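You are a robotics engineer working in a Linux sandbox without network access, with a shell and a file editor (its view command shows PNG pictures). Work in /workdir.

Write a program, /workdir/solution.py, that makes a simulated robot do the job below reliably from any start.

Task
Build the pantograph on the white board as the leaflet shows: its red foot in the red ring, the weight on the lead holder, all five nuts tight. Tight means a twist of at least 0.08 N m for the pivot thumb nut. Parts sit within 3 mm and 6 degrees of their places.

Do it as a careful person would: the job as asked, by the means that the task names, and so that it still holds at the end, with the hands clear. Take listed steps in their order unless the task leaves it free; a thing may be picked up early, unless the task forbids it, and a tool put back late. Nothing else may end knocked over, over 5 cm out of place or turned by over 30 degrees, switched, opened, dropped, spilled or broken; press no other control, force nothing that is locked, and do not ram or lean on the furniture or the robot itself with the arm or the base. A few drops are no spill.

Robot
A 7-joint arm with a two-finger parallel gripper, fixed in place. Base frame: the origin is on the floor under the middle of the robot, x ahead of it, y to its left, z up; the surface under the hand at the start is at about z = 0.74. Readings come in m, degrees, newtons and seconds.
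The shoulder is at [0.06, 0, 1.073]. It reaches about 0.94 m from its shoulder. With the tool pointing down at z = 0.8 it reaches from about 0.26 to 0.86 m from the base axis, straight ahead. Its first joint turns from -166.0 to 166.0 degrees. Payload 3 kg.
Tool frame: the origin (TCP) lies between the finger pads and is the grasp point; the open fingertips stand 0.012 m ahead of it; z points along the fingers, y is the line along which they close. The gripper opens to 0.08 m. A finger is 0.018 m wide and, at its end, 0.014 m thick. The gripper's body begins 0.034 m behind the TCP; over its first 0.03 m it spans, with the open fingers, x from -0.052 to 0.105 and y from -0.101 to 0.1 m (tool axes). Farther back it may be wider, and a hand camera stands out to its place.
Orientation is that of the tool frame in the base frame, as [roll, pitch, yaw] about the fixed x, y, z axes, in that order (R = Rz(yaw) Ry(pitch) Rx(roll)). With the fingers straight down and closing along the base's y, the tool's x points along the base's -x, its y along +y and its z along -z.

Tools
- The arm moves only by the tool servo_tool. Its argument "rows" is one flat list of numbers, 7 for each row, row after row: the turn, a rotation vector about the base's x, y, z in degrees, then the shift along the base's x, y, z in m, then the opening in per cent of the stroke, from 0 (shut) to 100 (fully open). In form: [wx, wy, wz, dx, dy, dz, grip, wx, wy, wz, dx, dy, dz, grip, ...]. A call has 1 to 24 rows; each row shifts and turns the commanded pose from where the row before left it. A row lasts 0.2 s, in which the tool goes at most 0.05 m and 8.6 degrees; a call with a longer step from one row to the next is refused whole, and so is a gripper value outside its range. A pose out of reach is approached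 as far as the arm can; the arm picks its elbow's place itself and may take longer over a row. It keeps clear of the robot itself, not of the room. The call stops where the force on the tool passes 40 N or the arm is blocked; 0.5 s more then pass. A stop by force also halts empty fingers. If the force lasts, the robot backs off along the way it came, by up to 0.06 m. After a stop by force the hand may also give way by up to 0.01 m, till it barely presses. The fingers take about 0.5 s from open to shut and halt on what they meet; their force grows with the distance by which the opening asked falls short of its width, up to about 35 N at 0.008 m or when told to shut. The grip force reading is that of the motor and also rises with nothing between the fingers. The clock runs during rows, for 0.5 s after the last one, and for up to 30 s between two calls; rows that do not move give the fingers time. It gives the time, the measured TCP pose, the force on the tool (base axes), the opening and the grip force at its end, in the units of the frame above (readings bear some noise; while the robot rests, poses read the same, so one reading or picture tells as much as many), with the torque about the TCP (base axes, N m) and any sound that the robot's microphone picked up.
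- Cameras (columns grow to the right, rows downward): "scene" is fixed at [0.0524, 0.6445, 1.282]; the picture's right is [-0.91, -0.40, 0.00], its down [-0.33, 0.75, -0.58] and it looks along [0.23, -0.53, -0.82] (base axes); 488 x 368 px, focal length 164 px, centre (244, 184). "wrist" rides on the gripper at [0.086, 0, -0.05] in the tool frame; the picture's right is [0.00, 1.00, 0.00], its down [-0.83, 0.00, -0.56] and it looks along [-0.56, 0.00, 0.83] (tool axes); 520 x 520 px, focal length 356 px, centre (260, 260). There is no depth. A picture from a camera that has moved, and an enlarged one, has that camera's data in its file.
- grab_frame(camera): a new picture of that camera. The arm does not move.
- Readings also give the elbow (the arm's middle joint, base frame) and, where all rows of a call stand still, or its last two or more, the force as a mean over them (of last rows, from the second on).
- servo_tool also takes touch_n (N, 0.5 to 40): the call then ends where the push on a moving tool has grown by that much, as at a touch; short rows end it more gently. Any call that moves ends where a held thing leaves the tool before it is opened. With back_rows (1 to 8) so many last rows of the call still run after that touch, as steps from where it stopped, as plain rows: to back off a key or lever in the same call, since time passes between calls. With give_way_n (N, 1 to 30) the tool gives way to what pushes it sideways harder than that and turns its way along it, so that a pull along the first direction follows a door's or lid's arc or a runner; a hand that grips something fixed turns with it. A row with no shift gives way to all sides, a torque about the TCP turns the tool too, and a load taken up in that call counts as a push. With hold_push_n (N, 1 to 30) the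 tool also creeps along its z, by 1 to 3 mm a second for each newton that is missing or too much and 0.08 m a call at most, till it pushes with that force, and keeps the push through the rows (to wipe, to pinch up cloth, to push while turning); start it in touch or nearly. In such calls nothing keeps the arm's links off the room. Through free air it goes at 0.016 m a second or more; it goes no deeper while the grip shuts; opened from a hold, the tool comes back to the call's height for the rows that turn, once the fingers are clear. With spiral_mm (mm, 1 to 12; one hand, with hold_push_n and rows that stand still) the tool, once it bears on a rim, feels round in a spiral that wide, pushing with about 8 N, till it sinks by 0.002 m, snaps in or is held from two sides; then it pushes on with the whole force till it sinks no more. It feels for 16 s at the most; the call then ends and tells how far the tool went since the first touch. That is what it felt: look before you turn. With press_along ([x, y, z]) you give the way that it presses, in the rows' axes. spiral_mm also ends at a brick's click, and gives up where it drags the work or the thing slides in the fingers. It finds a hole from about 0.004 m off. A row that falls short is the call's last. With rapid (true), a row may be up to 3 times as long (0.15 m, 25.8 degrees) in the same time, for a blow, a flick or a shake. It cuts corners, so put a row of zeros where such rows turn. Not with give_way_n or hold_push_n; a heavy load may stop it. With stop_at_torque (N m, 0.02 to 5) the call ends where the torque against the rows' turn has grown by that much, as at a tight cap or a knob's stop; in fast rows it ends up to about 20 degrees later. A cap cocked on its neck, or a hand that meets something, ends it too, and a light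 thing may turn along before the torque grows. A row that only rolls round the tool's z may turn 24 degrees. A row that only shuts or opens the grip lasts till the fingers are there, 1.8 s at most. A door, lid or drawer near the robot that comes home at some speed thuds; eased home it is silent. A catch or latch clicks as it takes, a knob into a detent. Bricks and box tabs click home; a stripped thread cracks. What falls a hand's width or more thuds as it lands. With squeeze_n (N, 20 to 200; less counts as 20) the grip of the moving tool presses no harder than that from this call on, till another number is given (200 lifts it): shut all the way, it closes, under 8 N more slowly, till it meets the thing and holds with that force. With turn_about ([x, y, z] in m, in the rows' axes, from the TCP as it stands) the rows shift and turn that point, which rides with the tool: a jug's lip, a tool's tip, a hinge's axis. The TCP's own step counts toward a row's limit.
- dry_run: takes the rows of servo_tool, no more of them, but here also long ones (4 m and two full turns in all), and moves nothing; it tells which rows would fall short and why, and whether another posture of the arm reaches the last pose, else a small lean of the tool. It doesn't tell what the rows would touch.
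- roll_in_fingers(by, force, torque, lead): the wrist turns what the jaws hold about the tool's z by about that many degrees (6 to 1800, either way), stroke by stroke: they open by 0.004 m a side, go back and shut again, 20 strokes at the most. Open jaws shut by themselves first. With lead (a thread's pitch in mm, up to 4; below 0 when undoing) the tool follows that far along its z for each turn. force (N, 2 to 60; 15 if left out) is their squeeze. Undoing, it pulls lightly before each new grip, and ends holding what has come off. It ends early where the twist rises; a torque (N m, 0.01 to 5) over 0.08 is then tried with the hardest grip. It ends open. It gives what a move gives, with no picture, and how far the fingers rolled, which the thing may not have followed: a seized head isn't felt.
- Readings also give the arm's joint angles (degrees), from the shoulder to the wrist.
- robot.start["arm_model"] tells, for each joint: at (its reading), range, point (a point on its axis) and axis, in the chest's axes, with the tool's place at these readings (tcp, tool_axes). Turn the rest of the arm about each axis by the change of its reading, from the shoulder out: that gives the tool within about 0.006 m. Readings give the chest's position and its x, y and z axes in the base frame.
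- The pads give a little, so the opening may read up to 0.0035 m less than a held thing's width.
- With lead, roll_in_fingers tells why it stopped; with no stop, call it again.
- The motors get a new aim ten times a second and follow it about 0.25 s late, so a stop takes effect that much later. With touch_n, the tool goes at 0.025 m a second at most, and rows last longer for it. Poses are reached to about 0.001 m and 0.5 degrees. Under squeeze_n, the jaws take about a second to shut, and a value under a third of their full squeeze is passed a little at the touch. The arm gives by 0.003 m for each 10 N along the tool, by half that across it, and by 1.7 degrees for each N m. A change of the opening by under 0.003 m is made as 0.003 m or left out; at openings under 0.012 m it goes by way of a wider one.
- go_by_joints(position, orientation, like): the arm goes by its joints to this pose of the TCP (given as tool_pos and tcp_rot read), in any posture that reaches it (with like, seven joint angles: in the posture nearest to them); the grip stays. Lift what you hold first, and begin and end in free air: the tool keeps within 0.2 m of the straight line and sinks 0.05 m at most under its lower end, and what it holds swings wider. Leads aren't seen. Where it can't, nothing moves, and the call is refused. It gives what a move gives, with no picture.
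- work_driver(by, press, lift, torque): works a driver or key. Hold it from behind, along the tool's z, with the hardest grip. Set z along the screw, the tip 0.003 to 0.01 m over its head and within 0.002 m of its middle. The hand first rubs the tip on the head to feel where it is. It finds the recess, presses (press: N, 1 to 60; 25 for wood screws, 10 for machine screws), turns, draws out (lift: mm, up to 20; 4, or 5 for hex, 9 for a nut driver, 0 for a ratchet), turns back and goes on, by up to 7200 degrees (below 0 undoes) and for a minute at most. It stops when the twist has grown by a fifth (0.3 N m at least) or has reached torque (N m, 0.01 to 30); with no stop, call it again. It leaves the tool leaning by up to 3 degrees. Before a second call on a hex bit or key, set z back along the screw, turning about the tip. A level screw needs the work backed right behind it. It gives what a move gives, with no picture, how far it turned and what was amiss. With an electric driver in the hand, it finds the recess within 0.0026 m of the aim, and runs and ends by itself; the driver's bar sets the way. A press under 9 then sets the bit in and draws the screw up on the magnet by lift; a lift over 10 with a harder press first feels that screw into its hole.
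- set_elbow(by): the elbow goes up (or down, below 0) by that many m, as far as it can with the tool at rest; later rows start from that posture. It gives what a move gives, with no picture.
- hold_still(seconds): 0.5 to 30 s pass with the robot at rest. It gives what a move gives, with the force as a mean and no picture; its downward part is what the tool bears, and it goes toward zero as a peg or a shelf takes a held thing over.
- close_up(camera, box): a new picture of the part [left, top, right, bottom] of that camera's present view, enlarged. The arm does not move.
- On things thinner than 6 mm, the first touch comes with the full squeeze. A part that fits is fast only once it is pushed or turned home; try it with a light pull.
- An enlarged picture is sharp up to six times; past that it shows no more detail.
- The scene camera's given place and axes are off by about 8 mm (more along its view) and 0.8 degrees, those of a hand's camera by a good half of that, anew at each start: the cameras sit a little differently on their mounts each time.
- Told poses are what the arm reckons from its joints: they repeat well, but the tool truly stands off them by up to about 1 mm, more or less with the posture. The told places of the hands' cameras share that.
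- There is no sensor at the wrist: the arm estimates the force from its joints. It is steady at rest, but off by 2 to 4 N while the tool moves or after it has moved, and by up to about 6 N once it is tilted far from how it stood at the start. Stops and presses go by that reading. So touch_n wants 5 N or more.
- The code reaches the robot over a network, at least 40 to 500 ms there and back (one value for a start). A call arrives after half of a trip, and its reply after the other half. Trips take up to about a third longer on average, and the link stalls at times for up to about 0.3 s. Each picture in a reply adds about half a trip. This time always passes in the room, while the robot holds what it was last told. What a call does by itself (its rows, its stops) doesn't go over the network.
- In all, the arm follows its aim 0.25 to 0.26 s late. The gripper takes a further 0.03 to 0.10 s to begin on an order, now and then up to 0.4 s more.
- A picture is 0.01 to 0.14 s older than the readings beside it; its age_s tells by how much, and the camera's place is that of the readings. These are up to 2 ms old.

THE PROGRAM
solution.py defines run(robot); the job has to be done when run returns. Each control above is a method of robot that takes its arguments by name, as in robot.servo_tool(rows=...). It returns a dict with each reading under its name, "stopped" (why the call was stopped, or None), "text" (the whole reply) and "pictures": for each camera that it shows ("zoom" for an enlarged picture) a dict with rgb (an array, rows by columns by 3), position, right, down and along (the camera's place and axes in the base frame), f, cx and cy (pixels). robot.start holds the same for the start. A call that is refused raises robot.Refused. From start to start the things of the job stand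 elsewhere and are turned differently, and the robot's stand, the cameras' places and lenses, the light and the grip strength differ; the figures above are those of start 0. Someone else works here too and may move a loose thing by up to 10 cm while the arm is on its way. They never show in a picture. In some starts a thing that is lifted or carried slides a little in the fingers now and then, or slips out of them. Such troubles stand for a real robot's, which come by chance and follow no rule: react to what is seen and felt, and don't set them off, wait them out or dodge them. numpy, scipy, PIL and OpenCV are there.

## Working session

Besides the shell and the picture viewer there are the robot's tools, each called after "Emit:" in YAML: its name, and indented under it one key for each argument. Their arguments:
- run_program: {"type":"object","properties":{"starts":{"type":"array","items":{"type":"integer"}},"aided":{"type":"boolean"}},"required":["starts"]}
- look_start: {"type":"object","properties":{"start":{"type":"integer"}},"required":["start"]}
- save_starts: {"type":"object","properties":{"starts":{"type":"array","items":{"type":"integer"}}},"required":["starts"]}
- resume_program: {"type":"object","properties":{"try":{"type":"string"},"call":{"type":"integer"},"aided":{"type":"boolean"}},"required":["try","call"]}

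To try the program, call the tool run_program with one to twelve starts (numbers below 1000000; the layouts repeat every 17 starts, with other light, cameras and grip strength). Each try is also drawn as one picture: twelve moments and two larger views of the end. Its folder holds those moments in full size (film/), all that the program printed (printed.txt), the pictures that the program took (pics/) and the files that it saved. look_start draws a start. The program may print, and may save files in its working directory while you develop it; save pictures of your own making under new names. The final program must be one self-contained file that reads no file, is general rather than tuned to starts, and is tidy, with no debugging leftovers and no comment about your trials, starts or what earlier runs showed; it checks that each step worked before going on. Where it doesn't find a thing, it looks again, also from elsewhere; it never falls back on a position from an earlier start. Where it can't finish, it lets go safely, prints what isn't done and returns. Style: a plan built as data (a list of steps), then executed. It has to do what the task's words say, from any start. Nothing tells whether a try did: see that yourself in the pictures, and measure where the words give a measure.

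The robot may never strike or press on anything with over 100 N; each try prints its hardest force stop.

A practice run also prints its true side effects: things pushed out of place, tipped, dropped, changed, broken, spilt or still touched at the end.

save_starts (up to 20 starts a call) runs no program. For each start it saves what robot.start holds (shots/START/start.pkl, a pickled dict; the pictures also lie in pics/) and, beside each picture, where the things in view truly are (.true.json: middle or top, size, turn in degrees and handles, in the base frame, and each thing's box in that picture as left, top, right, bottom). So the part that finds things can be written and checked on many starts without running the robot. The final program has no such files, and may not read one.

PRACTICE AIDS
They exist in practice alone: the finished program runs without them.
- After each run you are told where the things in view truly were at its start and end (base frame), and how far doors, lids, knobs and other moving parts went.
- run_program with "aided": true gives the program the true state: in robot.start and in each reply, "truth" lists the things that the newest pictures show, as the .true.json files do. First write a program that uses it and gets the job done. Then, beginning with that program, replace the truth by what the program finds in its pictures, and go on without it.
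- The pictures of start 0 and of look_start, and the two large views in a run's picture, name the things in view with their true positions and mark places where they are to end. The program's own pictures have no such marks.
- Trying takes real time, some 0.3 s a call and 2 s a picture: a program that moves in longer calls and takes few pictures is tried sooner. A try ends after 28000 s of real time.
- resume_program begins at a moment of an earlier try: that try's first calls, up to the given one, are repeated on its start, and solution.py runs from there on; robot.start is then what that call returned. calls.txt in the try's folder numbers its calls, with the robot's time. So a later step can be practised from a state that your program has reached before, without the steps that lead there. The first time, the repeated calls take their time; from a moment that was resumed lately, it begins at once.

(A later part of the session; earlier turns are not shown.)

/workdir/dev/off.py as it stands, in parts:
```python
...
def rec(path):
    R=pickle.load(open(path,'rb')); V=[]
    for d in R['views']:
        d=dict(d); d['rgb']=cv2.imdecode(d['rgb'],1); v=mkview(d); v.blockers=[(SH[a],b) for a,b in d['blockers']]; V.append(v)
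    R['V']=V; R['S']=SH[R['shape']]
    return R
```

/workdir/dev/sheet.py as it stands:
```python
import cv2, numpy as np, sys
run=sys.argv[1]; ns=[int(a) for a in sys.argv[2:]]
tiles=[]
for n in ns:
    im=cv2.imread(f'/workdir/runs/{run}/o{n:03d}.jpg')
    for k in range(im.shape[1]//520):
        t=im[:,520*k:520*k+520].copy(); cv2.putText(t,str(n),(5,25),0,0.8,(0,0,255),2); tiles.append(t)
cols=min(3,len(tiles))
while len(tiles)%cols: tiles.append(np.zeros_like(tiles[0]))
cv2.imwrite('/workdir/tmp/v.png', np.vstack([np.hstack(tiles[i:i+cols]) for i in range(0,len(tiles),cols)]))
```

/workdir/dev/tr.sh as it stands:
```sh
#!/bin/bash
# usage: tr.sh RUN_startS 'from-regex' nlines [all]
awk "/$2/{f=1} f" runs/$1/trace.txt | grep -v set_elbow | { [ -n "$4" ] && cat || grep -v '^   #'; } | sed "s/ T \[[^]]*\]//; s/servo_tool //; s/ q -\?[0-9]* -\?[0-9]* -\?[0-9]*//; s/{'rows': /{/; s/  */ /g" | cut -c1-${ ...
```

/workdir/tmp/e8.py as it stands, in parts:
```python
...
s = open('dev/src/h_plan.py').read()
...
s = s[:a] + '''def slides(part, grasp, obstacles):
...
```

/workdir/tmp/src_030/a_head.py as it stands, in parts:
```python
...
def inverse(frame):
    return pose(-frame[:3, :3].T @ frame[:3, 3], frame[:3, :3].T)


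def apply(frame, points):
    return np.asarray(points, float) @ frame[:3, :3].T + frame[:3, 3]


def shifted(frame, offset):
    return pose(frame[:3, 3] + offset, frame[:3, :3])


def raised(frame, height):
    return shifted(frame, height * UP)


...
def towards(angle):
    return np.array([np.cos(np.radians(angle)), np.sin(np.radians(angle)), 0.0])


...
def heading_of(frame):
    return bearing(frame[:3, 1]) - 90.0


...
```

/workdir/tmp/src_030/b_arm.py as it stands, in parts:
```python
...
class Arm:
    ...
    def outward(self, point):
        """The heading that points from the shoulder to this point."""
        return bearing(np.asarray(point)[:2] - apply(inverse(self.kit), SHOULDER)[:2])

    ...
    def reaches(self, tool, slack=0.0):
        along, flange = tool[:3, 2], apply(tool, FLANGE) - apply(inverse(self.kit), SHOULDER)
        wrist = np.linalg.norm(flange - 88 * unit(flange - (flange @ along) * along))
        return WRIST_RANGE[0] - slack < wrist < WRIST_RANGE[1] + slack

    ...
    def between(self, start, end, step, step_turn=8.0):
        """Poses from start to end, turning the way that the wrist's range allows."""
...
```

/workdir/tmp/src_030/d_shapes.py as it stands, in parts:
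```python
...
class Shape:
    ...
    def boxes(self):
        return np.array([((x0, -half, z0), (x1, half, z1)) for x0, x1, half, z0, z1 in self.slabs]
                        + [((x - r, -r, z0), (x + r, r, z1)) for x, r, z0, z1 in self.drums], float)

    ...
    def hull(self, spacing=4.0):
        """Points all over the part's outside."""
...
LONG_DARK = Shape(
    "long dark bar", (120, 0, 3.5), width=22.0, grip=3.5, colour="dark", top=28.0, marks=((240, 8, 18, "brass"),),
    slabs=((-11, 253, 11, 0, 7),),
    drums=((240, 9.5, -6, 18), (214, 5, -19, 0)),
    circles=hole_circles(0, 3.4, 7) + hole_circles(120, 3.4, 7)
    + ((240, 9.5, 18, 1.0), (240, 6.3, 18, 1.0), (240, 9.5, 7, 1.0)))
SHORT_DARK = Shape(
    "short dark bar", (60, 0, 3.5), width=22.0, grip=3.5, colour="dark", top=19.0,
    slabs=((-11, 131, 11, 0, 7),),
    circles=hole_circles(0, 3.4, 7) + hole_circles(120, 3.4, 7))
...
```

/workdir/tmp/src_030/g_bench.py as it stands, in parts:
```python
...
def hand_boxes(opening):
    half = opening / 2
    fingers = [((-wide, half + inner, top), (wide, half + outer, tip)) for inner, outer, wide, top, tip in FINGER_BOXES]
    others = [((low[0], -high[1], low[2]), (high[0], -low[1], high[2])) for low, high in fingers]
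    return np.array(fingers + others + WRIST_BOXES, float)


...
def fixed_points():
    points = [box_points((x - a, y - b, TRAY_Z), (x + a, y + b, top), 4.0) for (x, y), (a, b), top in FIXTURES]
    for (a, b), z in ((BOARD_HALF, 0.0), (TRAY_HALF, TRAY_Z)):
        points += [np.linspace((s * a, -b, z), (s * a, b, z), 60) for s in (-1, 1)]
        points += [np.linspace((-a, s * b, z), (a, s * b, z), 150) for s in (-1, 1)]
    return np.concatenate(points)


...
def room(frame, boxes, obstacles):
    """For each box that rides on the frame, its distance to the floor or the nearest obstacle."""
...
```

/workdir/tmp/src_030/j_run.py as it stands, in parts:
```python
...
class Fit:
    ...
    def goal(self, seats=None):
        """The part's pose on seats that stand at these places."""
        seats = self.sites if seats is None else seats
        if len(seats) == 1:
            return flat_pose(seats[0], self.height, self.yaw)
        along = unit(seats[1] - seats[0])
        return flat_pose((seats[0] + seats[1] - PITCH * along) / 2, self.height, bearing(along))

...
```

```bash
cd /workdir; sed -n 1,181p dev/src/d_shapes.py | sed -n 1,181p | awk 'NR<=60 || NR>=120'; grep -n "^   # 34[3-7]" runs/030_start60/trace.txt | cut -c1-330; cat dev/debug.py | head -60
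```

```text
# ---------------------------------------------------------------------------------------------
# Shapes of the parts
# ---------------------------------------------------------------------------------------------

@dataclass(frozen=True, eq=False)
class Shape:
    """A part in its own frame: z is up from its underside, x runs along a bar from its first hole or stud."""
    name: str
    middle: tuple
    slabs: tuple = ()    # x from, x to, half width, z from, z to
    drums: tuple = ()    # x, radius, z from, z to
    circles: tuple = ()  # x, radius, z, weight
    width: float = 0.0   # between the fingers
    colour: str = ""
    marks: tuple = ()    # x, radius, z and colour of rings that tell its ends apart
    top: float = 0.0     # height of its top face over the floor, as it lies in the kit
    grip: float = 0.0    # how far ahead of the TCP its middle is held
    most_lean: float = 180.0  # of the hand, while it puts the part on

    def hides(self, eye, points, skin=0.2):
        """Whether the part's own body lies on the line of sight to each point."""
        rays = points - eye + 1e-9
        hidden = np.zeros(len(points), bool)
        for x0, x1, half, z0, z1 in self.slabs:
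            a = (np.array([x0, -half, z0]) + skin - eye) / rays
            b = (np.array([x1, half, z1]) - skin - eye) / rays
            enter, leave = np.minimum(a, b).max(1), np.maximum(a, b).min(1)
            hidden |= (enter < leave) & (enter < 1) & (leave > 0)
        for x, radius, z0, z1 in self.drums:
            start = eye[:2] - [x, 0]
            square = (rays[:, :2] ** 2).sum(1)
            nearest = -(rays[:, :2] @ start) / square
            spread = nearest ** 2 - (start @ start - (radius - skin) ** 2) / square
            half = np.sqrt(spread.clip(0))
            a, b = (z0 + skin - eye[2]) / rays[:, 2], (z1 - skin - eye[2]) / rays[:, 2]
            enter, leave = np.maximum(nearest - half, np.minimum(a, b)), np.minimum(nearest + half, np.maximum(a, b))
            hidden |= (enter < leave) & (enter < 1) & (leave > 0)
        return hidden

    def edges(self, eye):
        """Points, directions and weights of the edges that show from this eye."""
        pieces = []

        def line(a, b, spacing, outward=None):
            a, b = np.array(a, float), np.array(b, float)
            count = int(np.clip(np.linalg.norm(b - a) / spacing, 2, 60))
            points = a + (np.arange(count)[:, None] + 0.5) / count * (b - a)
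            points, weight = points[~self.hides(eye, points)], 1.0
            if outward is not None:
                normal = unit(np.cross(b - a, a - eye))
                normal *= np.sign(normal @ outward)
                if (normal * outward).min() < -1e-9:
                    normal, weight = unit(outward), 0.5
                points = points + ROUNDING * (normal - outward)
            pieces.append(np.c_[points, np.tile([*unit(b - a), weight], (len(points), 1))])

        for x0, x1, half, z0, z1 in self.slabs:
            for z, up in ((z0, -1), (z1, 1)):
                for x, side in ((x0, -1), (x1, 1)):
                    line((x0, side * half, z), (x1, side * half, z), 4.0, np.array([0, side, up]))


def hole_circles(x, radius, top, weight=1.5):
    return (x, radius, top, weight), (x, radius, 0.0, weight)


LONG_PALE = Shape(
    "long pale bar", (120, 0, 3.5), width=22.0, grip=4.0, colour="pale", top=15.0,
    marks=((120, 1.5, 19, "grey"), (240, 1.5, 19, "grey")),
    slabs=((-11, 251, 11, 0, 7),),
    drums=((120, 3, 7, 21.3), (240, 3, 7, 21.3), (120, 9, -8, 0), (240, 9, -8, 0)),
    circles=hole_circles(0, 3.4, 7) + stud_circles(120) + stud_circles(240))
SHORT_PALE = Shape(
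    "short pale bar", (60, 0, 3.5), width=22.0, grip=4.0, colour="pale", top=15.0,
    marks=((0, 8, 7, "red"), (120, 1.5, 19, "grey")),
    slabs=((-11.3, 11.3, 11.3, -0.2, 7.2), (11.3, 131, 11, 0, 7)),
    drums=((0, 3, 7, 21.3), (120, 3, 7, 21.3), (0, 5, -8, 0), (120, 9, -8, 0)),
    circles=stud_circles(0) + stud_circles(120))
LONG_DARK = Shape(
    "long dark bar", (120, 0, 3.5), width=22.0, grip=3.5, colour="dark", top=28.0, marks=((240, 8, 18, "brass"),),
    slabs=((-11, 253, 11, 0, 7),),
    drums=((240, 9.5, -6, 18), (214, 5, -19, 0)),
    circles=hole_circles(0, 3.4, 7) + hole_circles(120, 3.4, 7)
    + ((240, 9.5, 18, 1.0), (240, 6.3, 18, 1.0), (240, 9.5, 7, 1.0)))
SHORT_DARK = Shape(
    "short dark bar", (60, 0, 3.5), width=22.0, grip=3.5, colour="dark", top=19.0,
    slabs=((-11, 131, 11, 0, 7),),
    circles=hole_circles(0, 3.4, 7) + hole_circles(120, 3.4, 7))
WASHER = Shape(
    "washer", (0, 0, 2), width=19.0, grip=7.5, most_lean=35.0, colour="black", top=12.0, drums=((0, 9.5, 0, 4),),
    circles=((0, 9.5, 0, 1.0), (0, 9.5, 4, 1.0)) + hole_circles(0, 3.3, 4, 0.7))
NUT = Shape(
    "nut", (0, 0, 7), width=24.0, grip=6.5, most_lean=4.0, colour="brass", top=12.0,
    drums=((0, 11.9, 3.7, 11.3), (0, 11.2, 3, 12), (0, 7, 0, 3)),
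    circles=((0, 11.3, 12, 1.0), (0, 11.8, 3.5, 1.0), (0, 7, 0, 1.0)) + hole_circles(0, 3.25, 12))
WEIGHT = Shape(
    "weight", (0, 0, 6), width=28.0, grip=7.5, most_lean=45.0, colour="grey", top=12.0, drums=((0, 14, 0, 12),),
    circles=((0, 14, 0, 0.6), (0, 14, 12, 1.0)) + hole_circles(0, 4.35, 12))
HOLDER = Shape(
    "lead holder", (0, 0, 48), width=12.0, grip=6.0, colour="blue", top=48.0, marks=((0, 1.5, 76, "grey"),),
    drums=((0, 6, 14, 57.6), (0, 4, 57.6, 78), (0, 0.9, 0, 4)),
    circles=((0, 6, 57.4, 1.0), (0, 4, 58, 0.5), (0, 4, 73.8, 1.0), (0, 3.4, 79.3, 1.0), (0, 6, 14, 2.0)))
DISCS = (WASHER, NUT, WEIGHT)

# What the parts go onto. Each stands on the board's plane, and its middle is the point to look at.
POST_SEAT = Shape(
    "post", (0, 0, 12), drums=((0, 12, 0, 2), (0, 9, 2, 8), (0, 3, 8, 18.3)),
    circles=((0, 12, 2, 1.0), (0, 9, 8, 1.0)) + stud_circles(0, 8, 20))
RING_SEAT = Shape(
    "ring", (0, 0, 4), drums=((0, 8.5, 0, 4),), circles=((0, 8.5, 0, 0.7), (0, 8.5, 4, 1.0), (0, 5.6, 4, 1.0)))
BARE_STUD = Shape("stud", (0, 0, 24), drums=((0, 3, 15, 29.3),), circles=stud_circles(0, 15, 31))
WASHER_STUD = Shape(
    "stud with its washer", (0, 0, 24), drums=((0, 9.5, 15, 19), (0, 3, 19, 29.3)),
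    circles=((0, 9.5, 19, 0.4), (0, 9.5, 15, 0.4)) + stud_circles(0, 19, 31))
STUD_TIP = Shape("stud in its hole", (0, 0, 28), drums=((0, 3, 26, 29.3),), circles=stud_circles(0, 26, 31))
POST_TIP = Shape("post in its hole", (0, 0, 17), drums=((0, 3, 15, 18.3),), circles=stud_circles(0, 15, 20))
SLEEVE = Shape(
    "sleeve", (0, 0, 35), drums=((0, 9.5, 26, 37),), circles=((0, 9.5, 37, 1.0), (0, 6.3, 37, 1.0), (0, 9.5, 26, 0.7)))
HOLDER_TOP = Shape(
    "lead holder's top", (0, 0, 70), drums=((0, 6, 48, 57.6), (0, 4, 57.6, 78)), circles=HOLDER.circles[:4])


347:   # 344 548.5 servo_tool {'rows': 1} [314.9 -48.3  36.3] h-269.8 l1.1 F [-0.3, -0.2, -1.1] T [-0.05, 0.04, 0.09] w 0.0213 23.3 q 9 -2 -38 
348:   # 345 552.2 servo_tool {'rows': 14} [-93.  -58.1  74.4] h-229.7 l0.5 F [0.6, -0.3, -1.1] T [0.04, 0.02, 0.15] w 0.0211 23.1 q 34 17 -26 
349:   # 347 554.5 servo_tool {'rows': 5} [-1.2 19.5 73.7] h-229.8 l0.4 F [-1.1, -0.7, 0.2] T [0.11, -0.04, 0.09] w 0.0211 23.1 q 30 10 -38 
import pickle, os, copy
_log = open('trace.txt', 'w', buffering=1) if __name__ != 'lib' else None
_spy = dict(truth=[], worker=None, n=0, calls=0)
np.set_printoptions(suppress=True, linewidth=200)
def trace(control, arguments, reply):
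    a = {k: (len(v) // 7 if k == 'rows' else v) for k, v in arguments.items()}
    extra = [l for l in reply['text'].splitlines() if not l.startswith(('t:', 'tool_pos', 'tcp_rot', 'wrist_force', 'ft_torque', 'gripper_width', 'grasp_force', 'joint angles', 'elbow', 'joints allow', 'chest', 'mean force'))]
    w = _spy['worker']
    p = (inverse(w.arm.kit) @ w.arm.measured) if w else tool_pose(reply)
    print('   #', _spy['calls'], reply['t'], control, a, p[:3, 3].round(1), 'h%.1f l%.1f' % (heading_of(p), angle_between(p[:3, 2], -UP)), 'F', reply['wrist_force'], 'T', reply['ft_torque'], 'w', reply['gripper_width'], reply['grasp_force'], 'q', *[round(reply['joint angles'][k]) for k in (0, 2, 6)], ' | '.join(extra), file=_log, flush=True)
def overlay(view, items, gamma=0.75):
    im = (255 * (view.rgb / 255.) ** gamma).astype('u1')
    for shape, place in items:
        for p in view.project(visible_edges(view, shape, place)[1]):
            cv2.circle(im, (int(p[0] * 16), int(p[1] * 16)), 20, (0, 255, 255), -1, cv2.LINE_AA, 4)
    return im
def spy(robot, worker):
    _spy['worker'] = worker
    for nm in ('grab_frame', 'close_up', 'servo_tool', 'roll_in_fingers', 'hold_still', 'dry_run', 'go_by_joints', 'set_elbow'):
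        def wrapf(f):
            def g(**kw):
                _spy['calls'] += 1
                r = f(**kw)
                if r.get('truth'): _spy['truth'] = r['truth']
                return r
            return g
        setattr(robot, nm, wrapf(getattr(robot, nm)))
_names = {'long pale bar': 'long pale bar', 'short pale bar': 'short pale bar', 'long dark bar': 'long dark bar', 'short dark bar': 'short dark bar', 'washer': 'nylon washer', 'nut': 'pivot thumb nut', 'weight': 'ring weight', 'lead holder': 'lead holder'}
_centres = {'long pale bar': (120, 0, 7.5), 'short pale bar': (60, 0, 7.5), 'long dark bar': (121, 0, -0.5), 'short dark bar': (60, 0, 3.5), 'washer': (0, 0, 2), 'nut': (0, 0, 6), 'weight': (0, 0, 6), 'lead holder': (0, 0, 40)}
def _truth(shape, place):
    w = _spy['worker']
    if shape.name not in _names or not w: return ''
    c = apply(place, _centres[shape.name])
    ts = [(apply(inverse(w.arm.kit), 1000 * np.array(t['centre'])), t) for t in _spy['truth'] if t['name'] == _names[shape.name]]
    if not ts: return ''
    p, t = min(ts, key=lambda e: np.linalg.norm(e[0] - c))
    return ' ERR %s' % (c - p).round(1) + (' yaw %.2f' % wrap(2 * (bearing(place[:3, 0]) + bearing(w.arm.kit[:3, 0]) - t['yaw'])) .__truediv__(2) if shape.slabs else '') + ' tilt %s' % t.get('tilt') + (' turn %s' % t.get('yaw') if shape is NUT else '')
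def report(tag, part, fit, views, before=None):
    _spy['n'] += 1
    s = '%03d %s %s fit %.2f at %s yaw %.2f tilt %.1f' % (_spy['n'], tag, part.shape.name, fit, part.place[:3, 3].round(1), bearing(part.place[:3, 0]), part.tilt)
    if before is not None:
        d = inverse(before) @ part.place; m = np.array(part.shape.middle, float)
        s += ' d %s %s' % ((apply(d, m) - m).round(2), turn_of(d[:3, :3]).round(2))
    print(s + _truth(part.shape, part.place), file=_log)
    cv2.imwrite('o%03d.jpg' % _spy['n'], np.hstack([cv2.resize(overlay(v, [(part.shape, part.place)]), (520, 520)) for v in views])[..., ::-1])
    keep = []
    for v in views:
        keep.append(dict(rgb=cv2.imencode('.png', v.rgb)[1], f=v.focal, c=v.centre, camera=v.camera, tool=v.tool, opening=v.opening, blockers=[(a.name, b) for a, b in v.blockers]))
    pickle.dump(dict(tag=tag, shape=part.shape.name, place=part.place, before=before, fit=fit, views=keep, truth=_spy['truth'], kit=_spy['worker'].arm.kit, tone=_spy['worker'].bench.tone), open('r%03d.pkl' % _spy['n'], 'wb'))
def report_hover(w, goal):
    d = inverse(goal) @ w.arm.tool @ w.hold
    print('hover miss', d[:3, 3].round(2), turn_of(d[:3, :3]).round(2), file=_log)
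def state_of(w):
    a = {k: v for k, v in w.arm.__dict__.items() if k not in ('robot', 'reply')}
    return dict(arm=a, parts=[(p.shape.name, p.place, p.score, p.fitted) for p in w.bench.parts], tone=w.bench.tone, held=w.bench.parts.index(w.held) if w.held else None, hold=w.hold, calls=_spy['calls'])
def restore(robot, state):
    shapes = {s.name: s for s in STOCK}
    if 'wrist' not in robot.start.get('pictures', {}):
        robot.start['pictures'] = robot.grab_frame(camera='wrist')['pictures']
    w = Builder(robot); spy(robot, w)
```

```bash
cd /workdir; python3 dev/build.py --lib >/dev/null; cat dev/off.py; sed -n 60,120p dev/src/d_shapes.py | grep -n "def hull" -A32
```

```text
import sys; sys.path.insert(0,'/workdir/dev')
from lib import *
def mkview(d):
    v=View(dict(rgb=d['rgb'],f=d['f'],cx=d['c'][0]+.5,cy=d['c'][1]+.5,position=[0,0,0],right=[1,0,0],down=[0,1,0],along=[0,0,1]),d['camera'],d['tool']); v.opening=d['opening']; return v
def load(n):
    D=pickle.load(open(f'/workdir/data/s{n}.pkl','rb'))
    D['survey']=[mkview(d) for d in D['views'] if d['tag']=='survey']
    D['nut']=[mkview(d) for d in D['views'] if d['tag']=='nut']
    for t in D['truth']:
        t['p']=apply(inverse(D['kit']),1000*np.array(t['centre'])); t['a']=wrap(t.get('yaw',0)-bearing(D['kit'][:3,0]))
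    return D
def save(ims,cols,name='/workdir/tmp/a.png',scale=1):
    h=max(i.shape[0] for i in ims);w=max(i.shape[1] for i in ims);rows=(len(ims)+cols-1)//cols
    M=np.zeros((rows*h,cols*w,3),np.uint8)
    for k,i in enumerate(ims):
        if i.ndim==2: i=np.dstack([i]*3)
        M[k//cols*h:k//cols*h+i.shape[0],k%cols*w:k%cols*w+i.shape[1]]=np.clip(i,0,255)
    if scale!=1: M=cv2.resize(M,None,fx=scale,fy=scale,interpolation=cv2.INTER_AREA)
    cv2.imwrite(name,M[...,::-1])
SH={s.name:s for s in list(globals().values()) if isinstance(s,Shape)}
def rec(path):
    R=pickle.load(open(path,'rb')); V=[]
    for d in R['views']:
        d=dict(d); d['rgb']=cv2.imdecode(d['rgb'],1); v=mkview(d); v.blockers=[(SH[a],b) for a,b in d['blockers']]; V.append(v)
    R['V']=V; R['S']=SH[R['shape']]
    return R
35:    def hull(self, spacing=4.0):
36-        """Points all over the part's outside."""
37-        points = []
38-        for x0, x1, half, z0, z1 in self.slabs:
39-            points.append(box_points((x0, -half, z0), (x1, half, z1), spacing))
40-        for x, radius, z0, z1 in self.drums:
41-            points += [ring(x, share * radius, z) for share in (0.4, 1)
42-                       for z in np.linspace(z0, z1, int((z1 - z0) / spacing) + 2)]
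43-        return np.concatenate(points)
44-
45-
46-def ring(x, radius, z):
47-    return np.array([x, 0, z]) + radius * np.array([towards(angle) for angle in range(0, 360, 20)])
48-
49-
50-def box_points(low, high, spacing):
51-    axes = [np.linspace(a, b, int(np.ceil(abs(b - a) / spacing)) + 1) for a, b in zip(low, high)]
52-    points = np.stack(np.meshgrid(*axes), -1).reshape(-1, 3)
53-    return points[((points == low) | (points == high)).any(1)]
54-
55-
56-BAR_THICK, ROUNDING, STUD_TOP = 7.0, 1.2, 23.0
57-
58-
59-def stud_circles(x, base=BAR_THICK, top=STUD_TOP):
60-    return (x, 3.0, max(base, top - 8), 0.7), (x, 3.0, top - 1.5, 1.0), (x, 1.9, top, 1.0)
61-
```

```bash
cd /workdir; cat > tmp/w1.py <<'E'
import sys; sys.path.insert(0,'dev')
from off import *
R=rec('runs/030_start60/r079.pkl'); kit=R['kit']; v=R['V'][0]
hold=inverse(v.tool)@R['place']
class A(Arm):
    def __init__(s): s.kit=kit; s.reply={'joint angles':[9,0,-2,0,0,0,-38]}; s.opening=0.0
arm=A()
start=v.tool; goal=rec('runs/030_start60/r080.pkl')['V'][0].tool
print(start[:3,3],goal[:3,3])
LD=rec('runs/030_start60/r076.pkl')['place']
obst=np.concatenate([fixed_points(),apply(LD,LONG_DARK.hull())])
def clr(t,op=0.0): return room(t,hand_boxes(op),obst).min(), room(t@hold,SHORT_DARK.boxes(),obst).min()
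for lift in (0,10,20):
    level=min(start[2,3],goal[2,3])+lift
    first,last=(raised(t,max(0,level-t[2,3])) for t in (start,goal))
    st=arm.between(first,last,15.,4.); b=np.sin(np.pi*np.arange(1,len(st)+1)/len(st))
    for inward in (0,60,130,-60):
        way=[shifted(t,-inward*x*towards(arm.outward(t[:3,3]))) for t,x in zip(st,b)]
        c=np.array([clr(t) for t in [first]+way]); c2=np.array([clr(t,22.) for t in [first]+way])
        print(lift,inward,c.min(0).round(1),c2.min(0).round(1),all(arm.reaches(t,12) for t in way))
        if c.min()>10:
            for t,k in zip(way,c2[1:]): print('   ',t[:3,3].round(),round(heading_of(t)),k.round(1))
            sys.exit()
E
python3 tmp/w1.py
```

```text
[315.1434925  -48.19006491  26.86469906] [-92.8550137  -58.565778    74.74489583]
0 0 [4.  0.9] [1.9 0.9] True
0 60 [2.1 0. ] [0.9 0. ] True
0 130 [7.2 0. ] [7. 0.] False
0 -60 [14.2  5.5] [12.4  5.5] True
10 0 [4.2 6.9] [2.2 6.9] True
10 60 [2.6 4.2] [1.5 4.2] True
10 130 [16.5  2.9] [15.9  2.9] False
10 -60 [18.8 10.8] [17.4 10.8] True
    [305. -43.  38.] -268 [24.5 29.9]
    [294. -38.  40.] -267 [25.6 26.7]
    [283. -33.  41.] -265 [27.  24.1]
    [271. -28.  42.] -264 [28.5 25. ]
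    [259. -23.  44.] -263 [30.  26.3]
    [247. -18.  45.] -261 [30.  27.7]
    [234. -14.  46.] -260 [30. 29.]
    [221. -10.  48.] -258 [30. 30.]
    [207.  -6.  49.] -257 [30. 30.]
    [192.  -3.  50.] -255 [30. 30.]
    [177.  -0.  52.] -254 [30.  24.3]
    [162.   2.  53.] -253 [24.4 14.2]
    [146.   3.  54.] -251 [18.1 10.8]
    [130.   4.  56.] -250 [17.4 12.2]
    [114.   3.  57.] -248 [18.7 13.6]
    [97.  2. 59.] -247 [20.1 16.4]
    [80.  1. 60.] -245 [21.7 26.2]
    [64. -2. 61.] -244 [23.1 28.9]
    [47. -5. 63.] -243 [24.5 30. ]
    [30. -9. 64.] -241 [29.2 30. ]
    [ 14. -14.  65.] -240 [30. 30.]
    [ -3. -19.  67.] -238 [30. 30.]
    [-19. -25.  68.] -237 [30. 30.]
    [-34. -31.  69.] -235 [30. 30.]
    [-50. -38.  71.] -234 [30. 30.]
    [-65. -44.  72.] -233 [30. 30.]
    [-79. -52.  73.] -231 [30. 30.]
    [-93. -59.  75.] -230 [30. 30.]
```

```bash
cd /workdir; grep -n "TROUBLE\|^STEP" runs/030_start57/trace.txt | uniq -f1 | tail -32 | cut -c1-110; grep -n "TROUBLE\|^STEP\|^stock" runs/030_start73/trace.txt | head -40 | cut -c1-260
```

```text
162:STEP washer on the top stud
189:STEP washer on the right stud
222:STEP washer on the red stud
248:STEP long dark bar on the top and right studs
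279:STEP short dark bar on the left and red studs
313:STEP nut tight on the post
330:TROUBLE the nut is not in the fingers
331:STEP nut tight on the post
472:STEP nut tight on the left stud
484:TROUBLE the nut is not in the fingers
485:STEP nut tight on the left stud
593:STEP nut tight on the top stud
734:STEP nut tight on the right stud
753:TROUBLE the nut is not in the fingers
754:STEP nut tight on the right stud
815:TROUBLE the nut has slid in the fingers
816:STEP nut tight on the right stud
852:TROUBLE the nut is not seen on its stud
853:STEP nut tight on the right stud
930:TROUBLE the nut did not go onto the stud in its hole
931:STEP nut tight on the right stud
944:TROUBLE the nut did not go onto the stud in its hole
945:STEP nut tight on the right stud
960:TROUBLE the nut did not go onto the stud in its hole
961:STEP nut tight on the right stud
976:TROUBLE the nut did not go onto the stud in its hole
977:STEP nut tight on the right stud
1048:TROUBLE the nut did not go onto the stud in its hole
1049:STEP nut tight on the right stud
1062:TROUBLE the nut did not go onto the stud in its hole
1063:STEP nut tight on the right stud
1076:TROUBLE the nut did not go onto the stud in its hole
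27:stock [('long dark bar', np.float64(0.8), 251, 0), ('long pale bar', np.float64(0.7), -249, 1), ('short dark bar', np.float64(0.9), 315, -60), ('short pale bar', np.float64(0.7), -315, -59), ('nut', 1.8, 391, 23), ('nut', 1.8, 369, -44), ('nut', 1.8, 310, 1
28:STEP long pale bar on the post
57:STEP short pale bar with its red foot in the ring
65:stock [('long dark bar', np.float64(0.8), 251, 0), ('short dark bar', np.float64(0.9), 315, -60), ('nut', 1.8, 391, 23), ('nut', 1.8, 369, -44), ('nut', 1.8, 310, 152), ('weight', 1.8, 384, 134), ('nut', 1.8, 370, 68), ('nut', 1.5, 362, -180), ('washer', 0.
79:stock [('long dark bar', np.float64(0.8), 249, 0), ('short dark bar', np.float64(0.9), 314, -60), ('short pale bar', np.float64(0.6), -316, -60), ('nut', 1.8, 361, -178), ('nut', 1.7, 370, 68), ('nut', 1.6, 308, 153), ('weight', 1.5, 383, 134), ('nut', 1.3,
86:stock [('long dark bar', np.float64(0.8), 249, 0), ('washer', 1.0, -1, -75), ('washer', 0.8, -150, -214), ('weight', 0.8, -462, -215), ('short dark bar', np.float64(0.8), 314, -60), ('short pale bar', np.float64(0.7), -316, -60), ('nut', 1.7, 309, 155), ('w
91:TROUBLE no short pale bar was found
92:STEP short pale bar with its red foot in the ring
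98:stock [('long dark bar', np.float64(0.8), 249, 0), ('washer', 1.0, -1, -75), ('short dark bar', np.float64(0.8), 315, -60), ('short pale bar', np.float64(0.7), -316, -61), ('nut', 1.7, 369, 69), ('weight', 1.7, 383, 135), ('nut', 1.5, 309, 155), ('washer', 
109:stock [('long dark bar', np.float64(0.8), 249, 0), ('short dark bar', np.float64(0.9), 314, -59), ('short pale bar', np.float64(0.7), -316, -60), ('nut', 1.8, 361, -179), ('nut', 1.7, 370, 68), ('nut', 1.6, 308, 153), ('weight', 1.5, 382, 134), ('nut', 1.3
116:stock [('long dark bar', np.float64(0.8), 249, 0), ('washer', 1.0, -1, -75), ('washer', 0.8, -150, -214), ('weight', 0.7, -462, -215), ('short dark bar', np.float64(0.8), 315, -60), ('short pale bar', np.float64(0.8), -316, -61), ('nut', 1.7, 310, 154), ('
121:TROUBLE no short pale bar was found
122:STEP short pale bar with its red foot in the ring
128:stock [('long dark bar', np.float64(0.8), 249, 0), ('washer', 1.0, -1, -75), ('short dark bar', np.float64(0.8), 315, -59), ('short pale bar', np.float64(0.6), -316, -61), ('nut', 1.7, 369, 69), ('weight', 1.7, 383, 135), ('nut', 1.5, 309, 155), ('washer',
139:stock [('long dark bar', np.float64(0.8), 250, 1), ('short dark bar', np.float64(0.8), 315, -59), ('short pale bar', np.float64(0.6), -317, -60), ('nut', 1.8, 360, -178), ('nut', 1.7, 369, 69), ('nut', 1.6, 308, 154), ('weight', 1.5, 383, 134), ('nut', 1.3
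147:stock [('long dark bar', np.float64(0.8), 250, 1), ('washer', 0.9, -1, -75), ('washer', 0.8, -149, -214), ('weight', 0.8, -463, -215), ('short dark bar', np.float64(0.9), 314, -60), ('short pale bar', np.float64(0.8), -315, -60), ('nut', 1.7, 309, 153), ('
153:TROUBLE no short pale bar was found
154:STEP short pale bar with its red foot in the ring
165:stock [('long dark bar', np.float64(0.8), 250, 1), ('washer', 0.9, -1, -75), ('washer', 0.8, -149, -214), ('weight', 0.8, -463, -215), ('short dark bar', np.float64(0.8), 315, -59), ('short pale bar', np.float64(0.8), -315, -61), ('nut', 1.7, 309, 155), ('
176:stock [('long dark bar', np.float64(0.8), 250, 0), ('short dark bar', np.float64(0.9), 315, -60), ('short pale bar', np.float64(0.7), -315, -60), ('nut', 1.8, 361, -179), ('nut', 1.7, 370, 68), ('nut', 1.6, 309, 153), ('weight', 1.5, 384, 134), ('nut', 1.3
184:stock [('long dark bar', np.float64(0.8), 250, 0), ('washer', 1.0, 0, -75), ('weight', 0.8, -481, -214), ('short dark bar', np.float64(0.8), 315, -59), ('short pale bar', np.float64(0.8), -315, -59), ('nut', 1.7, 311, 153), ('washer', 1.5, -385, -105), ('w
190:TROUBLE no short pale bar was found
191:STEP short pale bar with its red foot in the ring
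197:stock [('long dark bar', np.float64(0.8), 250, 0), ('washer', 1.0, 0, -75), ('short dark bar', np.float64(0.8), 315, -60), ('short pale bar', np.float64(0.7), -316, -60), ('weight', 1.7, 384, 135), ('nut', 1.7, 370, 68), ('nut', 1.6, 310, 156), ('washer', 
208:stock [('long dark bar', np.float64(0.8), 250, 1), ('short dark bar', np.float64(0.9), 315, -59), ('short pale bar', np.float64(0.7), -315, -60), ('nut', 1.8, 361, -178), ('nut', 1.7, 371, 68), ('nut', 1.5, 309, 154), ('weight', 1.5, 385, 134), ('nut', 1.3
215:stock [('long dark bar', np.float64(0.8), 250, 1), ('washer', 1.0, 0, -75), ('washer', 0.7, -151, -214), ('weight', 0.7, -461, -215), ('short dark bar', np.float64(0.9), 315, -59), ('short pale bar', np.float64(0.7), -315, -60), ('nut', 1.7, 310, 153), ('w
220:TROUBLE no short pale bar was found
221:STEP short pale bar with its red foot in the ring
227:stock [('long dark bar', np.float64(0.8), 250, 1), ('washer', 1.0, 0, -75), ('short dark bar', np.float64(0.8), 315, -59), ('short pale bar', np.float64(0.6), -316, -61), ('nut', 1.7, 370, 68), ('weight', 1.7, 384, 135), ('nut', 1.6, 310, 152), ('washer', 
238:stock [('long dark bar', np.float64(0.8), 250, 0), ('short dark bar', np.float64(0.9), 315, -60), ('short pale bar', np.float64(0.7), -315, -60), ('nut', 1.8, 361, -178), ('nut', 1.7, 370, 68), ('nut', 1.6, 309, 153), ('weight', 1.4, 384, 134), ('nut', 1.3
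245:stock [('long dark bar', np.float64(0.8), 250, 0), ('washer', 1.0, 0, -75), ('washer', 0.8, -150, -214), ('weight', 0.8, -462, -214), ('short dark bar', np.float64(0.8), 315, -60), ('short pale bar', np.float64(0.8), -315, -61), ('nut', 1.7, 310, 155), ('w
250:TROUBLE no short pale bar was found
251:STEP short pale bar with its red foot in the ring
257:stock [('long dark bar', np.float64(0.8), 250, 0), ('washer', 1.0, 0, -75), ('short dark bar', np.float64(0.8), 315, -59), ('short pale bar', np.float64(0.8), -316, -61), ('nut', 1.7, 370, 69), ('weight', 1.7, 384, 135), ('nut', 1.5, 310, 152), ('washer', 
268:stock [('long dark bar', np.float64(0.8), 250, 0), ('short dark bar', np.float64(0.9), 315, -60), ('short pale bar', np.float64(0.6), -316, -60), ('nut', 1.8, 361, -179), ('nut', 1.7, 370, 68), ('nut', 1.6, 309, 154), ('weight', 1.5, 383, 134), ('nut', 1.3
276:stock [('long dark bar', np.float64(0.8), 250, 0), ('washer', 0.9, 0, -75), ('washer', 0.8, -152, -214), ('weight', 0.8, -461, -214), ('short dark bar', np.float64(0.9), 315, -59), ('short pale bar', np.float64(0.8), -315, -60), ('nut', 1.7, 310, 153), ('w
308:STEP washer on the left stud
334:STEP washer on the top stud
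360:STEP washer on the right stud
392:STEP washer on the red stud
```

```bash
cd /workdir; grep -n "inspect short pale" runs/030_start73/trace.txt | cut -c1-170; W=150 dev/tr.sh 030_start57 'STEP nut tight on the right' 48
```

```text
61:008 inspect short pale bar fit 0.54 at [-315.4 -119.8   -2.7] yaw 89.89 tilt 0.6 ERR [-0.1 -0.3  0.3] yaw -0.07 tilt 0
69:009 inspect short pale bar fit 0.56 at [-315.9 -120.2   -3.1] yaw 89.95 tilt 0.3 ERR [-0.6 -0.7 -0.5] yaw -0.02 tilt 0
90:010 inspect short pale bar fit 0.54 at [-314.9 -119.5   -1.6] yaw 90.59 tilt 0.9 ERR [-0.2  0.1  0.2] yaw 0.62 tilt 0
120:011 inspect short pale bar fit 0.53 at [-315.4 -120.5   -3.1] yaw 90.22 tilt 2.0 ERR [-0.5 -1.3  1.2] yaw 0.25 tilt 0
152:012 inspect short pale bar fit 0.53 at [-315.3 -119.4   -1.6] yaw 90.48 tilt 0.7 ERR [-0.5  0.2  0.3] yaw 0.52 tilt 0
189:014 inspect short pale bar fit 0.57 at [-314.6 -119.1   -1.3] yaw 90.46 tilt 0.9 ERR [-0.2  0.1  0.4] yaw 0.53 tilt 0
219:015 inspect short pale bar fit 0.50 at [-314.2 -118.9   -1.2] yaw 90.84 tilt 1.2 ERR [-0.3  0.4  0.1] yaw 0.91 tilt 0
249:016 inspect short pale bar fit 0.54 at [-314.7 -119.    -1.5] yaw 90.47 tilt 1.1 ERR [-0.4  0.3  0.1] yaw 0.54 tilt 0
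281:017 inspect short pale bar fit 0.59 at [-314.5 -119.    -0.9] yaw 90.35 tilt 0.9 ERR [-0.   0.2  1. ] yaw 0.41 tilt 0
STEP nut tight on the right stud
134 inspect nut fit 0.78 at [ 279.5 -192.2 -6.6] yaw 0.00 tilt 180.0 ERR [ 0.2 -0.6 0.6] tilt 180 turn -28.0
RESTAGE nut 24.0 50 [0. 0. 0.]
135 before grasp nut fit 0.92 at [ 279.2 -192.1 -6.5] yaw -0.00 tilt 179.9 d [-0.33 -0.17 -0.1 ] [-0.05 0.02 0. ] ERR [-0.1 -0.4 0.7] tilt 180 turn -2
TROUBLE the nut is not in the fingers
STEP nut tight on the right stud
136 inspect nut fit 0.85 at [ 280.4 -191. -6.9] yaw 0.00 tilt 180.0 ERR [ 0.4 -0.1 0.3] tilt 180 turn -34.0
RESTAGE nut 24.0 50 [0. 0. 0.]
137 before grasp nut fit 0.93 at [ 280.3 -190.8 -6.8] yaw 0.00 tilt 180.0 d [-0.12 -0.25 -0.1 ] [-0.05 -0.01 -0. ] ERR [0.3 0.2 0.4] tilt 180 turn -34
138 in hand nut fit 0.96 at [ 281.2 -191.2 10.9] yaw 119.84 tilt 177.6 d [-0.92 0.08 0.26] [-0.01 2.43 -0. ] ERR [-0.3 -0. 0.1] tilt 180 turn -35.0
139 inspect nut fit 0.80 at [-302.5 -14.8 0.8] yaw -137.62 tilt 90.3 ERR [-0.3 -0.1 -0. ] tilt 90 turn 45.0
RESTAGE nut 24.0 27 [0. 0. 0.]
140 before grasp nut fit 0.94 at [-302.6 -15. 0.5] yaw -141.25 tilt 90.3 d [ 0.26 -0.16 -0.04] [-0.01 0.03 0. ] ERR [-0.3 -0.3 -0.3] tilt 90 turn 45.0
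141 in hand nut fit 0.97 at [-303. -15.7 18.8] yaw -178.83 tilt 88.7 d [ 0.78 0.12 -0.19] [-0.02 1.74 0. ] ERR [-0.1 -0.3 0.2] tilt 90 turn 45.0
142 inspect nut fit 0.94 at [-295.8 -15.8 -10. ] yaw 0.00 tilt 0.0 ERR [-0.2 -0.4 0.2] tilt 0 turn 67.0
143 before grasp nut fit 0.93 at [-295.1 -15.8 -10. ] yaw -0.00 tilt 0.0 d [ 0.63 -0.01 0.02] [-0.03 -0.02 -0. ] ERR [ 0.4 -0.4 0.3] tilt 0 turn 67.0
144 in hand nut fit 0.93 at [-295.9 -15.8 7.7] yaw 149.78 tilt 0.2 d [0.59 0.09 0.39] [ 0.1 0.06 -0. ] ERR [-0.4 -0.4 -0.1] tilt 0 turn 67.0
145 seat stud in its hole fit 0.67 at [83.9 11. 1.2] yaw 0.00 tilt 0.1 d [ 6.43 -5.69 1.24] [0.06 0.03 0. ]
146 in hand nut fit 0.87 at [83.6 11.4 43.2] yaw -149.86 tilt 0.3 d [ 0.06 -0.02 -0.02] [ 0.19 0.06 -0. ] ERR [0.1 0.1 0.4] tilt 0 turn 128.0
TROUBLE the nut has slid in the fingers
STEP nut tight on the right stud
147 find seated nut fit 0.19 at [83.9 11.2 26.7] yaw 0.00 tilt 0.1 ERR [ 78.8 -91.4 0.9] tilt 0 turn -119.0
148 inspect nut fit 0.86 at [-294.8 -15.2 -10. ] yaw 0.00 tilt 0.0 ERR [ 0.1 -0.6 0.2] tilt 0 turn 67.0
149 before grasp nut fit 0.91 at [-295. -15.3 -10. ] yaw -0.00 tilt 0.0 d [-0.2 -0.05 0.01] [-0.03 -0.03 -0. ] ERR [-0.1 -0.6 0.2] tilt 0 turn 67.0
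150 in hand nut fit 0.93 at [-294.5 -14.9 8.4] yaw 149.61 tilt 0.4 d [1. 0.12 0.62] [-0.08 0.33 0. ] ERR [ 0.2 -0.2 0.7] tilt 0 turn 68.0
151 seat stud in its hole fit 0.62 at [83.8 11.1 1.4] yaw 0.00 tilt 0.1 d [ 6.36 -5.53 1.35] [ 0.05 0.01 -0. ]
152 in hand nut fit 0.89 at [83.6 11.1 43.5] yaw -149.74 tilt 0.3 d [ 0.22 -0.01 -0.1 ] [-0.08 0.2 0. ] ERR [ 0.1 -0.3 0.7] tilt 0 turn 128.0
hover miss [-0.58 0.12 8.67] [-0.02 0.12 0.26]
lowered 5.58
153 seated nut fit 0.35 at [82.5 8.1 25.6] yaw 0.00 tilt 0.2 d [-1.04 -2.85 -0.39] [0.01 0.16 0. ] ERR [-1.7 1.7 -3.1] tilt 31 turn -83.0
TROUBLE the nut is not seen on its stud
STEP nut tight on the right stud
registered [ 0.37 -0.27 -0. ]
154 review long pale bar fit 0.83 at [-156. -75. 8.] yaw 48.78 tilt 0.3 d [-0.66 -1.27 0.54] [ 0.02 -0.26 -0.99] ERR [0.4 0.1 0.3] yaw -0.22 tilt 0
155 review short pale bar fit 0.70 at [ 1. -75.8 8. ] yaw 48.64 tilt 0.7 d [ 0. -2.41 0.68] [-0.23 -0.65 -1.13] ERR [ 0.6 -0.7 0.4] yaw 0.64 tilt 0
156 review long dark bar fit 0.88 at [ 3.2 105.4 19. ] yaw -49.63 tilt 0.1 d [ 4.24 0.96 -0.14] [0.05 0.07 0.14] ERR [ 0.6 -0.6 0.6] yaw 0.37 tilt 0
157 review short dark bar fit 0.84 at [ 1. -75.1 19. ] yaw 130.45 tilt 0.2 d [ 0.77 0.49 -0.17] [ 0.26 -0.08 -179.78] ERR [ 0.6 -0.1 0.6] yaw 0.45 til
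158 review nut fit 0.85 at [-155.6 -75. 15. ] yaw -0.00 tilt 0.2 d [-0.58 -0.05 -0.03] [ 0.23 0.07 -0. ] ERR [ 0.3 -0.4 0.2] tilt 0 turn -75.0
159 review nut fit 0.86 at [-77.1 15.7 25.8] yaw 0.35 tilt 0.4 d [ 0.41 -0.98 -0.16] [ 0.36 -0.17 0.35] ERR [0.3 0.4 0.1] tilt 0 turn 11.0
160 review nut fit 0.88 at [ 2.3 106.3 25.9] yaw 0.66 tilt 0.4 d [ 2.24 -1.94 -0.1 ] [ 0.27 -0.27 0.66] ERR [0.5 0.6 0.1] tilt 0 turn -118.0
aside [-3.35 -3.58 1.25 0.72]
161 before grasp long pale bar fit 0.92 at [-155.9 -75.1 8. ] yaw 48.93 tilt 0.3 d [-0. 0.14 0.03] [-0. -0.01 0.15] ERR [0.3 0.2 0.3] yaw -0.07 tilt 0
registered [-0.11 0.19 0. ]
162 review long pale bar fit 0.83 at [-156. -75.1 8. ] yaw 49.65 tilt 0.3 d [-0.69 0.42 0.53] [ 0.01 -0.26 -0.13] ERR [ 0.4 -0. 0.3] yaw -0.38 tilt 0
163 review short pale bar fit 0.71 at [ 0.2 -74.8 8. ] yaw 49.93 tilt 0.7 d [0.22 0.2 0.67] [-0.24 -0.64 0.16] ERR [-0. -0.1 0.4] yaw -0.10 tilt 0
164 review long dark bar fit 0.89 at [ 0.6 107.4 19. ] yaw -49.44 tilt 0.1 d [ 1. 0.63 -0.14] [0.05 0.08 0.33] ERR [ 0.3 -0.3 0.6] yaw 0.53 tilt 0
165 review short dark bar fit 0.89 at [ 0.5 -74.1 19. ] yaw 130.76 tilt 0.2 d [-0.41 0.41 -0.18] [ 0.26 -0.08 -179.47] ERR [0.4 0.2 0.6] yaw -0.27 til
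166 review nut fit 0.82 at [-155.6 -75. 15. ] yaw -0.00 tilt 0.3 d [-0.64 -0. -0.02] [ 0.27 0.02 -0. ] ERR [ 0.1 -0.1 0.2] tilt 0 turn -75.0
```

```bash
cd /workdir; python3 dev/sheet.py 030_start57 145 151 153 156; cp tmp/v.png tmp/v1.png; python3 dev/sheet.py 030_start73 008 011 015; W=150 dev/tr.sh 030_start57 '^166 ' 40
```

```text
166 review nut fit 0.82 at [-155.6 -75. 15. ] yaw -0.00 tilt 0.3 d [-0.64 -0. -0.02] [ 0.27 0.02 -0. ] ERR [ 0.1 -0.1 0.2] tilt 0 turn -75.0
167 review nut fit 0.85 at [-78.5 16.7 25.8] yaw 0.22 tilt 0.4 d [-1.03 0.03 -0.16] [ 0.36 -0.19 0.22] ERR [0.2 0.3 0.1] tilt 0 turn 11.0
168 review nut fit 0.90 at [ -0.5 108.5 25.9] yaw 0.39 tilt 0.3 d [-0.57 0.24 -0.09] [ 0.24 -0.22 0.39] ERR [-0.3 0.8 0.1] tilt 0 turn -117.0
aside [0.68 0.38 1.31 0.96]
169 find seated nut fit 0.36 at [81.3 9.8 25.6] yaw -0.00 tilt 0.1 ERR [ 0.2 0.4 -2.2] tilt 29 turn -83.0
170 inspect nut fit 0.19 at [73.7 1.5 43. ] yaw 0.00 tilt 180.0 ERR [-7.4 -7.9 3.2] tilt 29 turn -83.0
171 inspect nut fit 0.92 at [ 373.3 -119.1 -10. ] yaw -0.00 tilt 0.0 ERR [0.8 0. 0.2] tilt 0 turn -107.0
172 before grasp nut fit 0.94 at [ 373. -119.1 -10.3] yaw 0.00 tilt 0.1 d [-0.26 0.01 -0.29] [-0.13 -0.02 0. ] ERR [ 0.5 0.1 -0.1] tilt 0 turn -107.0
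173 in hand nut fit 0.90 at [ 373.5 -119. 9.1] yaw 104.73 tilt 0.6 d [0.7 0.06 1.07] [ 0.47 0.49 -0. ] ERR [-0.3 0.1 0.3] tilt 1 turn -107.0
174 seat stud in its hole fit 0.40 at [78.3 17.3 -0.2] yaw 0.00 tilt 0.0 d [ 0.8 0.73 -0.17] [0. 0.01 0. ]
175 in hand nut fit 0.83 at [79.3 18.4 40.7] yaw -150.06 tilt 0.4 d [-1.09 0.02 -2.14] [0.14 0.15 0. ] ERR [1. 0.6 0.9] tilt 1 turn 7.0
hover miss [-0.78 -1.7 12.08] [-0.03 0.12 0.14]
lowered 9.48
176 in hand nut fit 0.86 at [77.3 14.8 54.8] yaw -150.00 tilt 0.7 d [ 1.23 -0.08 2.69] [0.24 0.15 0. ] ERR [-0.3 0.5 0. ] tilt 1 turn 7.0
TROUBLE the nut did not go onto the stud in its hole
STEP nut tight on the right stud
177 seat stud in its hole fit 0.70 at [77.9 17. 0.2] yaw -0.00 tilt 0.1 d [0.43 0.41 0.17] [-0.04 0.04 -0. ]
178 in hand nut fit 0.83 at [77.4 16.6 43.3] yaw -150.07 tilt 0.1 d [ 0.24 -0.05 -0.1 ] [0.14 0.03 0. ] ERR [-0.8 0.1 0.5] tilt 0 turn 7.0
hover miss [ 0.47 0.16 12.06] [ 0.23 -0.11 -0.07]
lowered 12.26
179 in hand nut fit 0.88 at [77.6 16.8 54.7] yaw -150.04 tilt 0.2 d [-0.38 -0. 0.21] [ 0.11 0.31 -0. ] ERR [0.7 0.3 0.9] tilt 0 turn 7.0
TROUBLE the nut did not go onto the stud in its hole
STEP nut tight on the right stud
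180 seat stud in its hole fit 0.74 at [78.1 17.2 0.7] yaw 0.00 tilt 0.0 d [0.64 0.54 0.75] [ 0.04 0.02 -0. ]
181 in hand nut fit 0.87 at [77.8 17.6 43.4] yaw -149.67 tilt 0.1 d [ 0.27 -0.02 -0.11] [ 0.15 0.15 -0. ] ERR [0.3 0.4 0.7] tilt 0 turn 8.0
hover miss [-0.03 0.44 11.92] [0.05 0.18 0.13]
lowered 12.02
182 in hand nut fit 0.88 at [78.7 15.2 54.8] yaw -149.81 tilt 0.1 d [-0.28 -0.01 0.17] [ 0.12 0.3 -0. ] ERR [0.4 0.1 1. ] tilt 0 turn 7.0
TROUBLE the nut did not go onto the stud in its hole
STEP nut tight on the right stud
183 seat stud in its hole fit 0.70 at [78.1 17.1 0.7] yaw 0.00 tilt 0.0 d [0.61 0.52 0.72] [-0.02 -0. 0. ]
184 in hand nut fit 0.88 at [78.4 16.7 41.3] yaw -150.32 tilt 0.6 d [-0.48 0.04 -1.13] [ 0.06 0.51 -0. ] ERR [0.8 1. 0.5] tilt 0 turn 7.0
hover miss [-2.12 -1.29 11.68] [-0.24 0.2 0.28]
lowered 11.68
185 in hand nut fit 0.87 at [78.4 18.7 54.1] yaw -149.75 tilt 0.9 d [ 0.63 -0.11 0.27] [ 0.84 -1.13 0.01] ERR [0.1 0.9 0.3] tilt 2 turn 8.0
TROUBLE the nut did not go onto the stud in its hole
STEP nut tight on the right stud
registered [-0.01 -0.25 0. ]
186 review long pale bar fit 0.84 at [-155.9 -74.8 8. ] yaw 49.56 tilt 0.3 d [-0.46 0.36 0.53] [ 0.01 -0.25 -0.22] ERR [-0.1 -0.9 0.3] yaw -0.48 tilt 
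187 review short pale bar fit 0.78 at [ 0.2 -74.2 8. ] yaw 49.58 tilt 0.7 d [0.69 0.2 0.69] [-0.23 -0.65 -0.2 ] ERR [ 0.3 -0. 0.4] yaw -0.46 tilt 0
```

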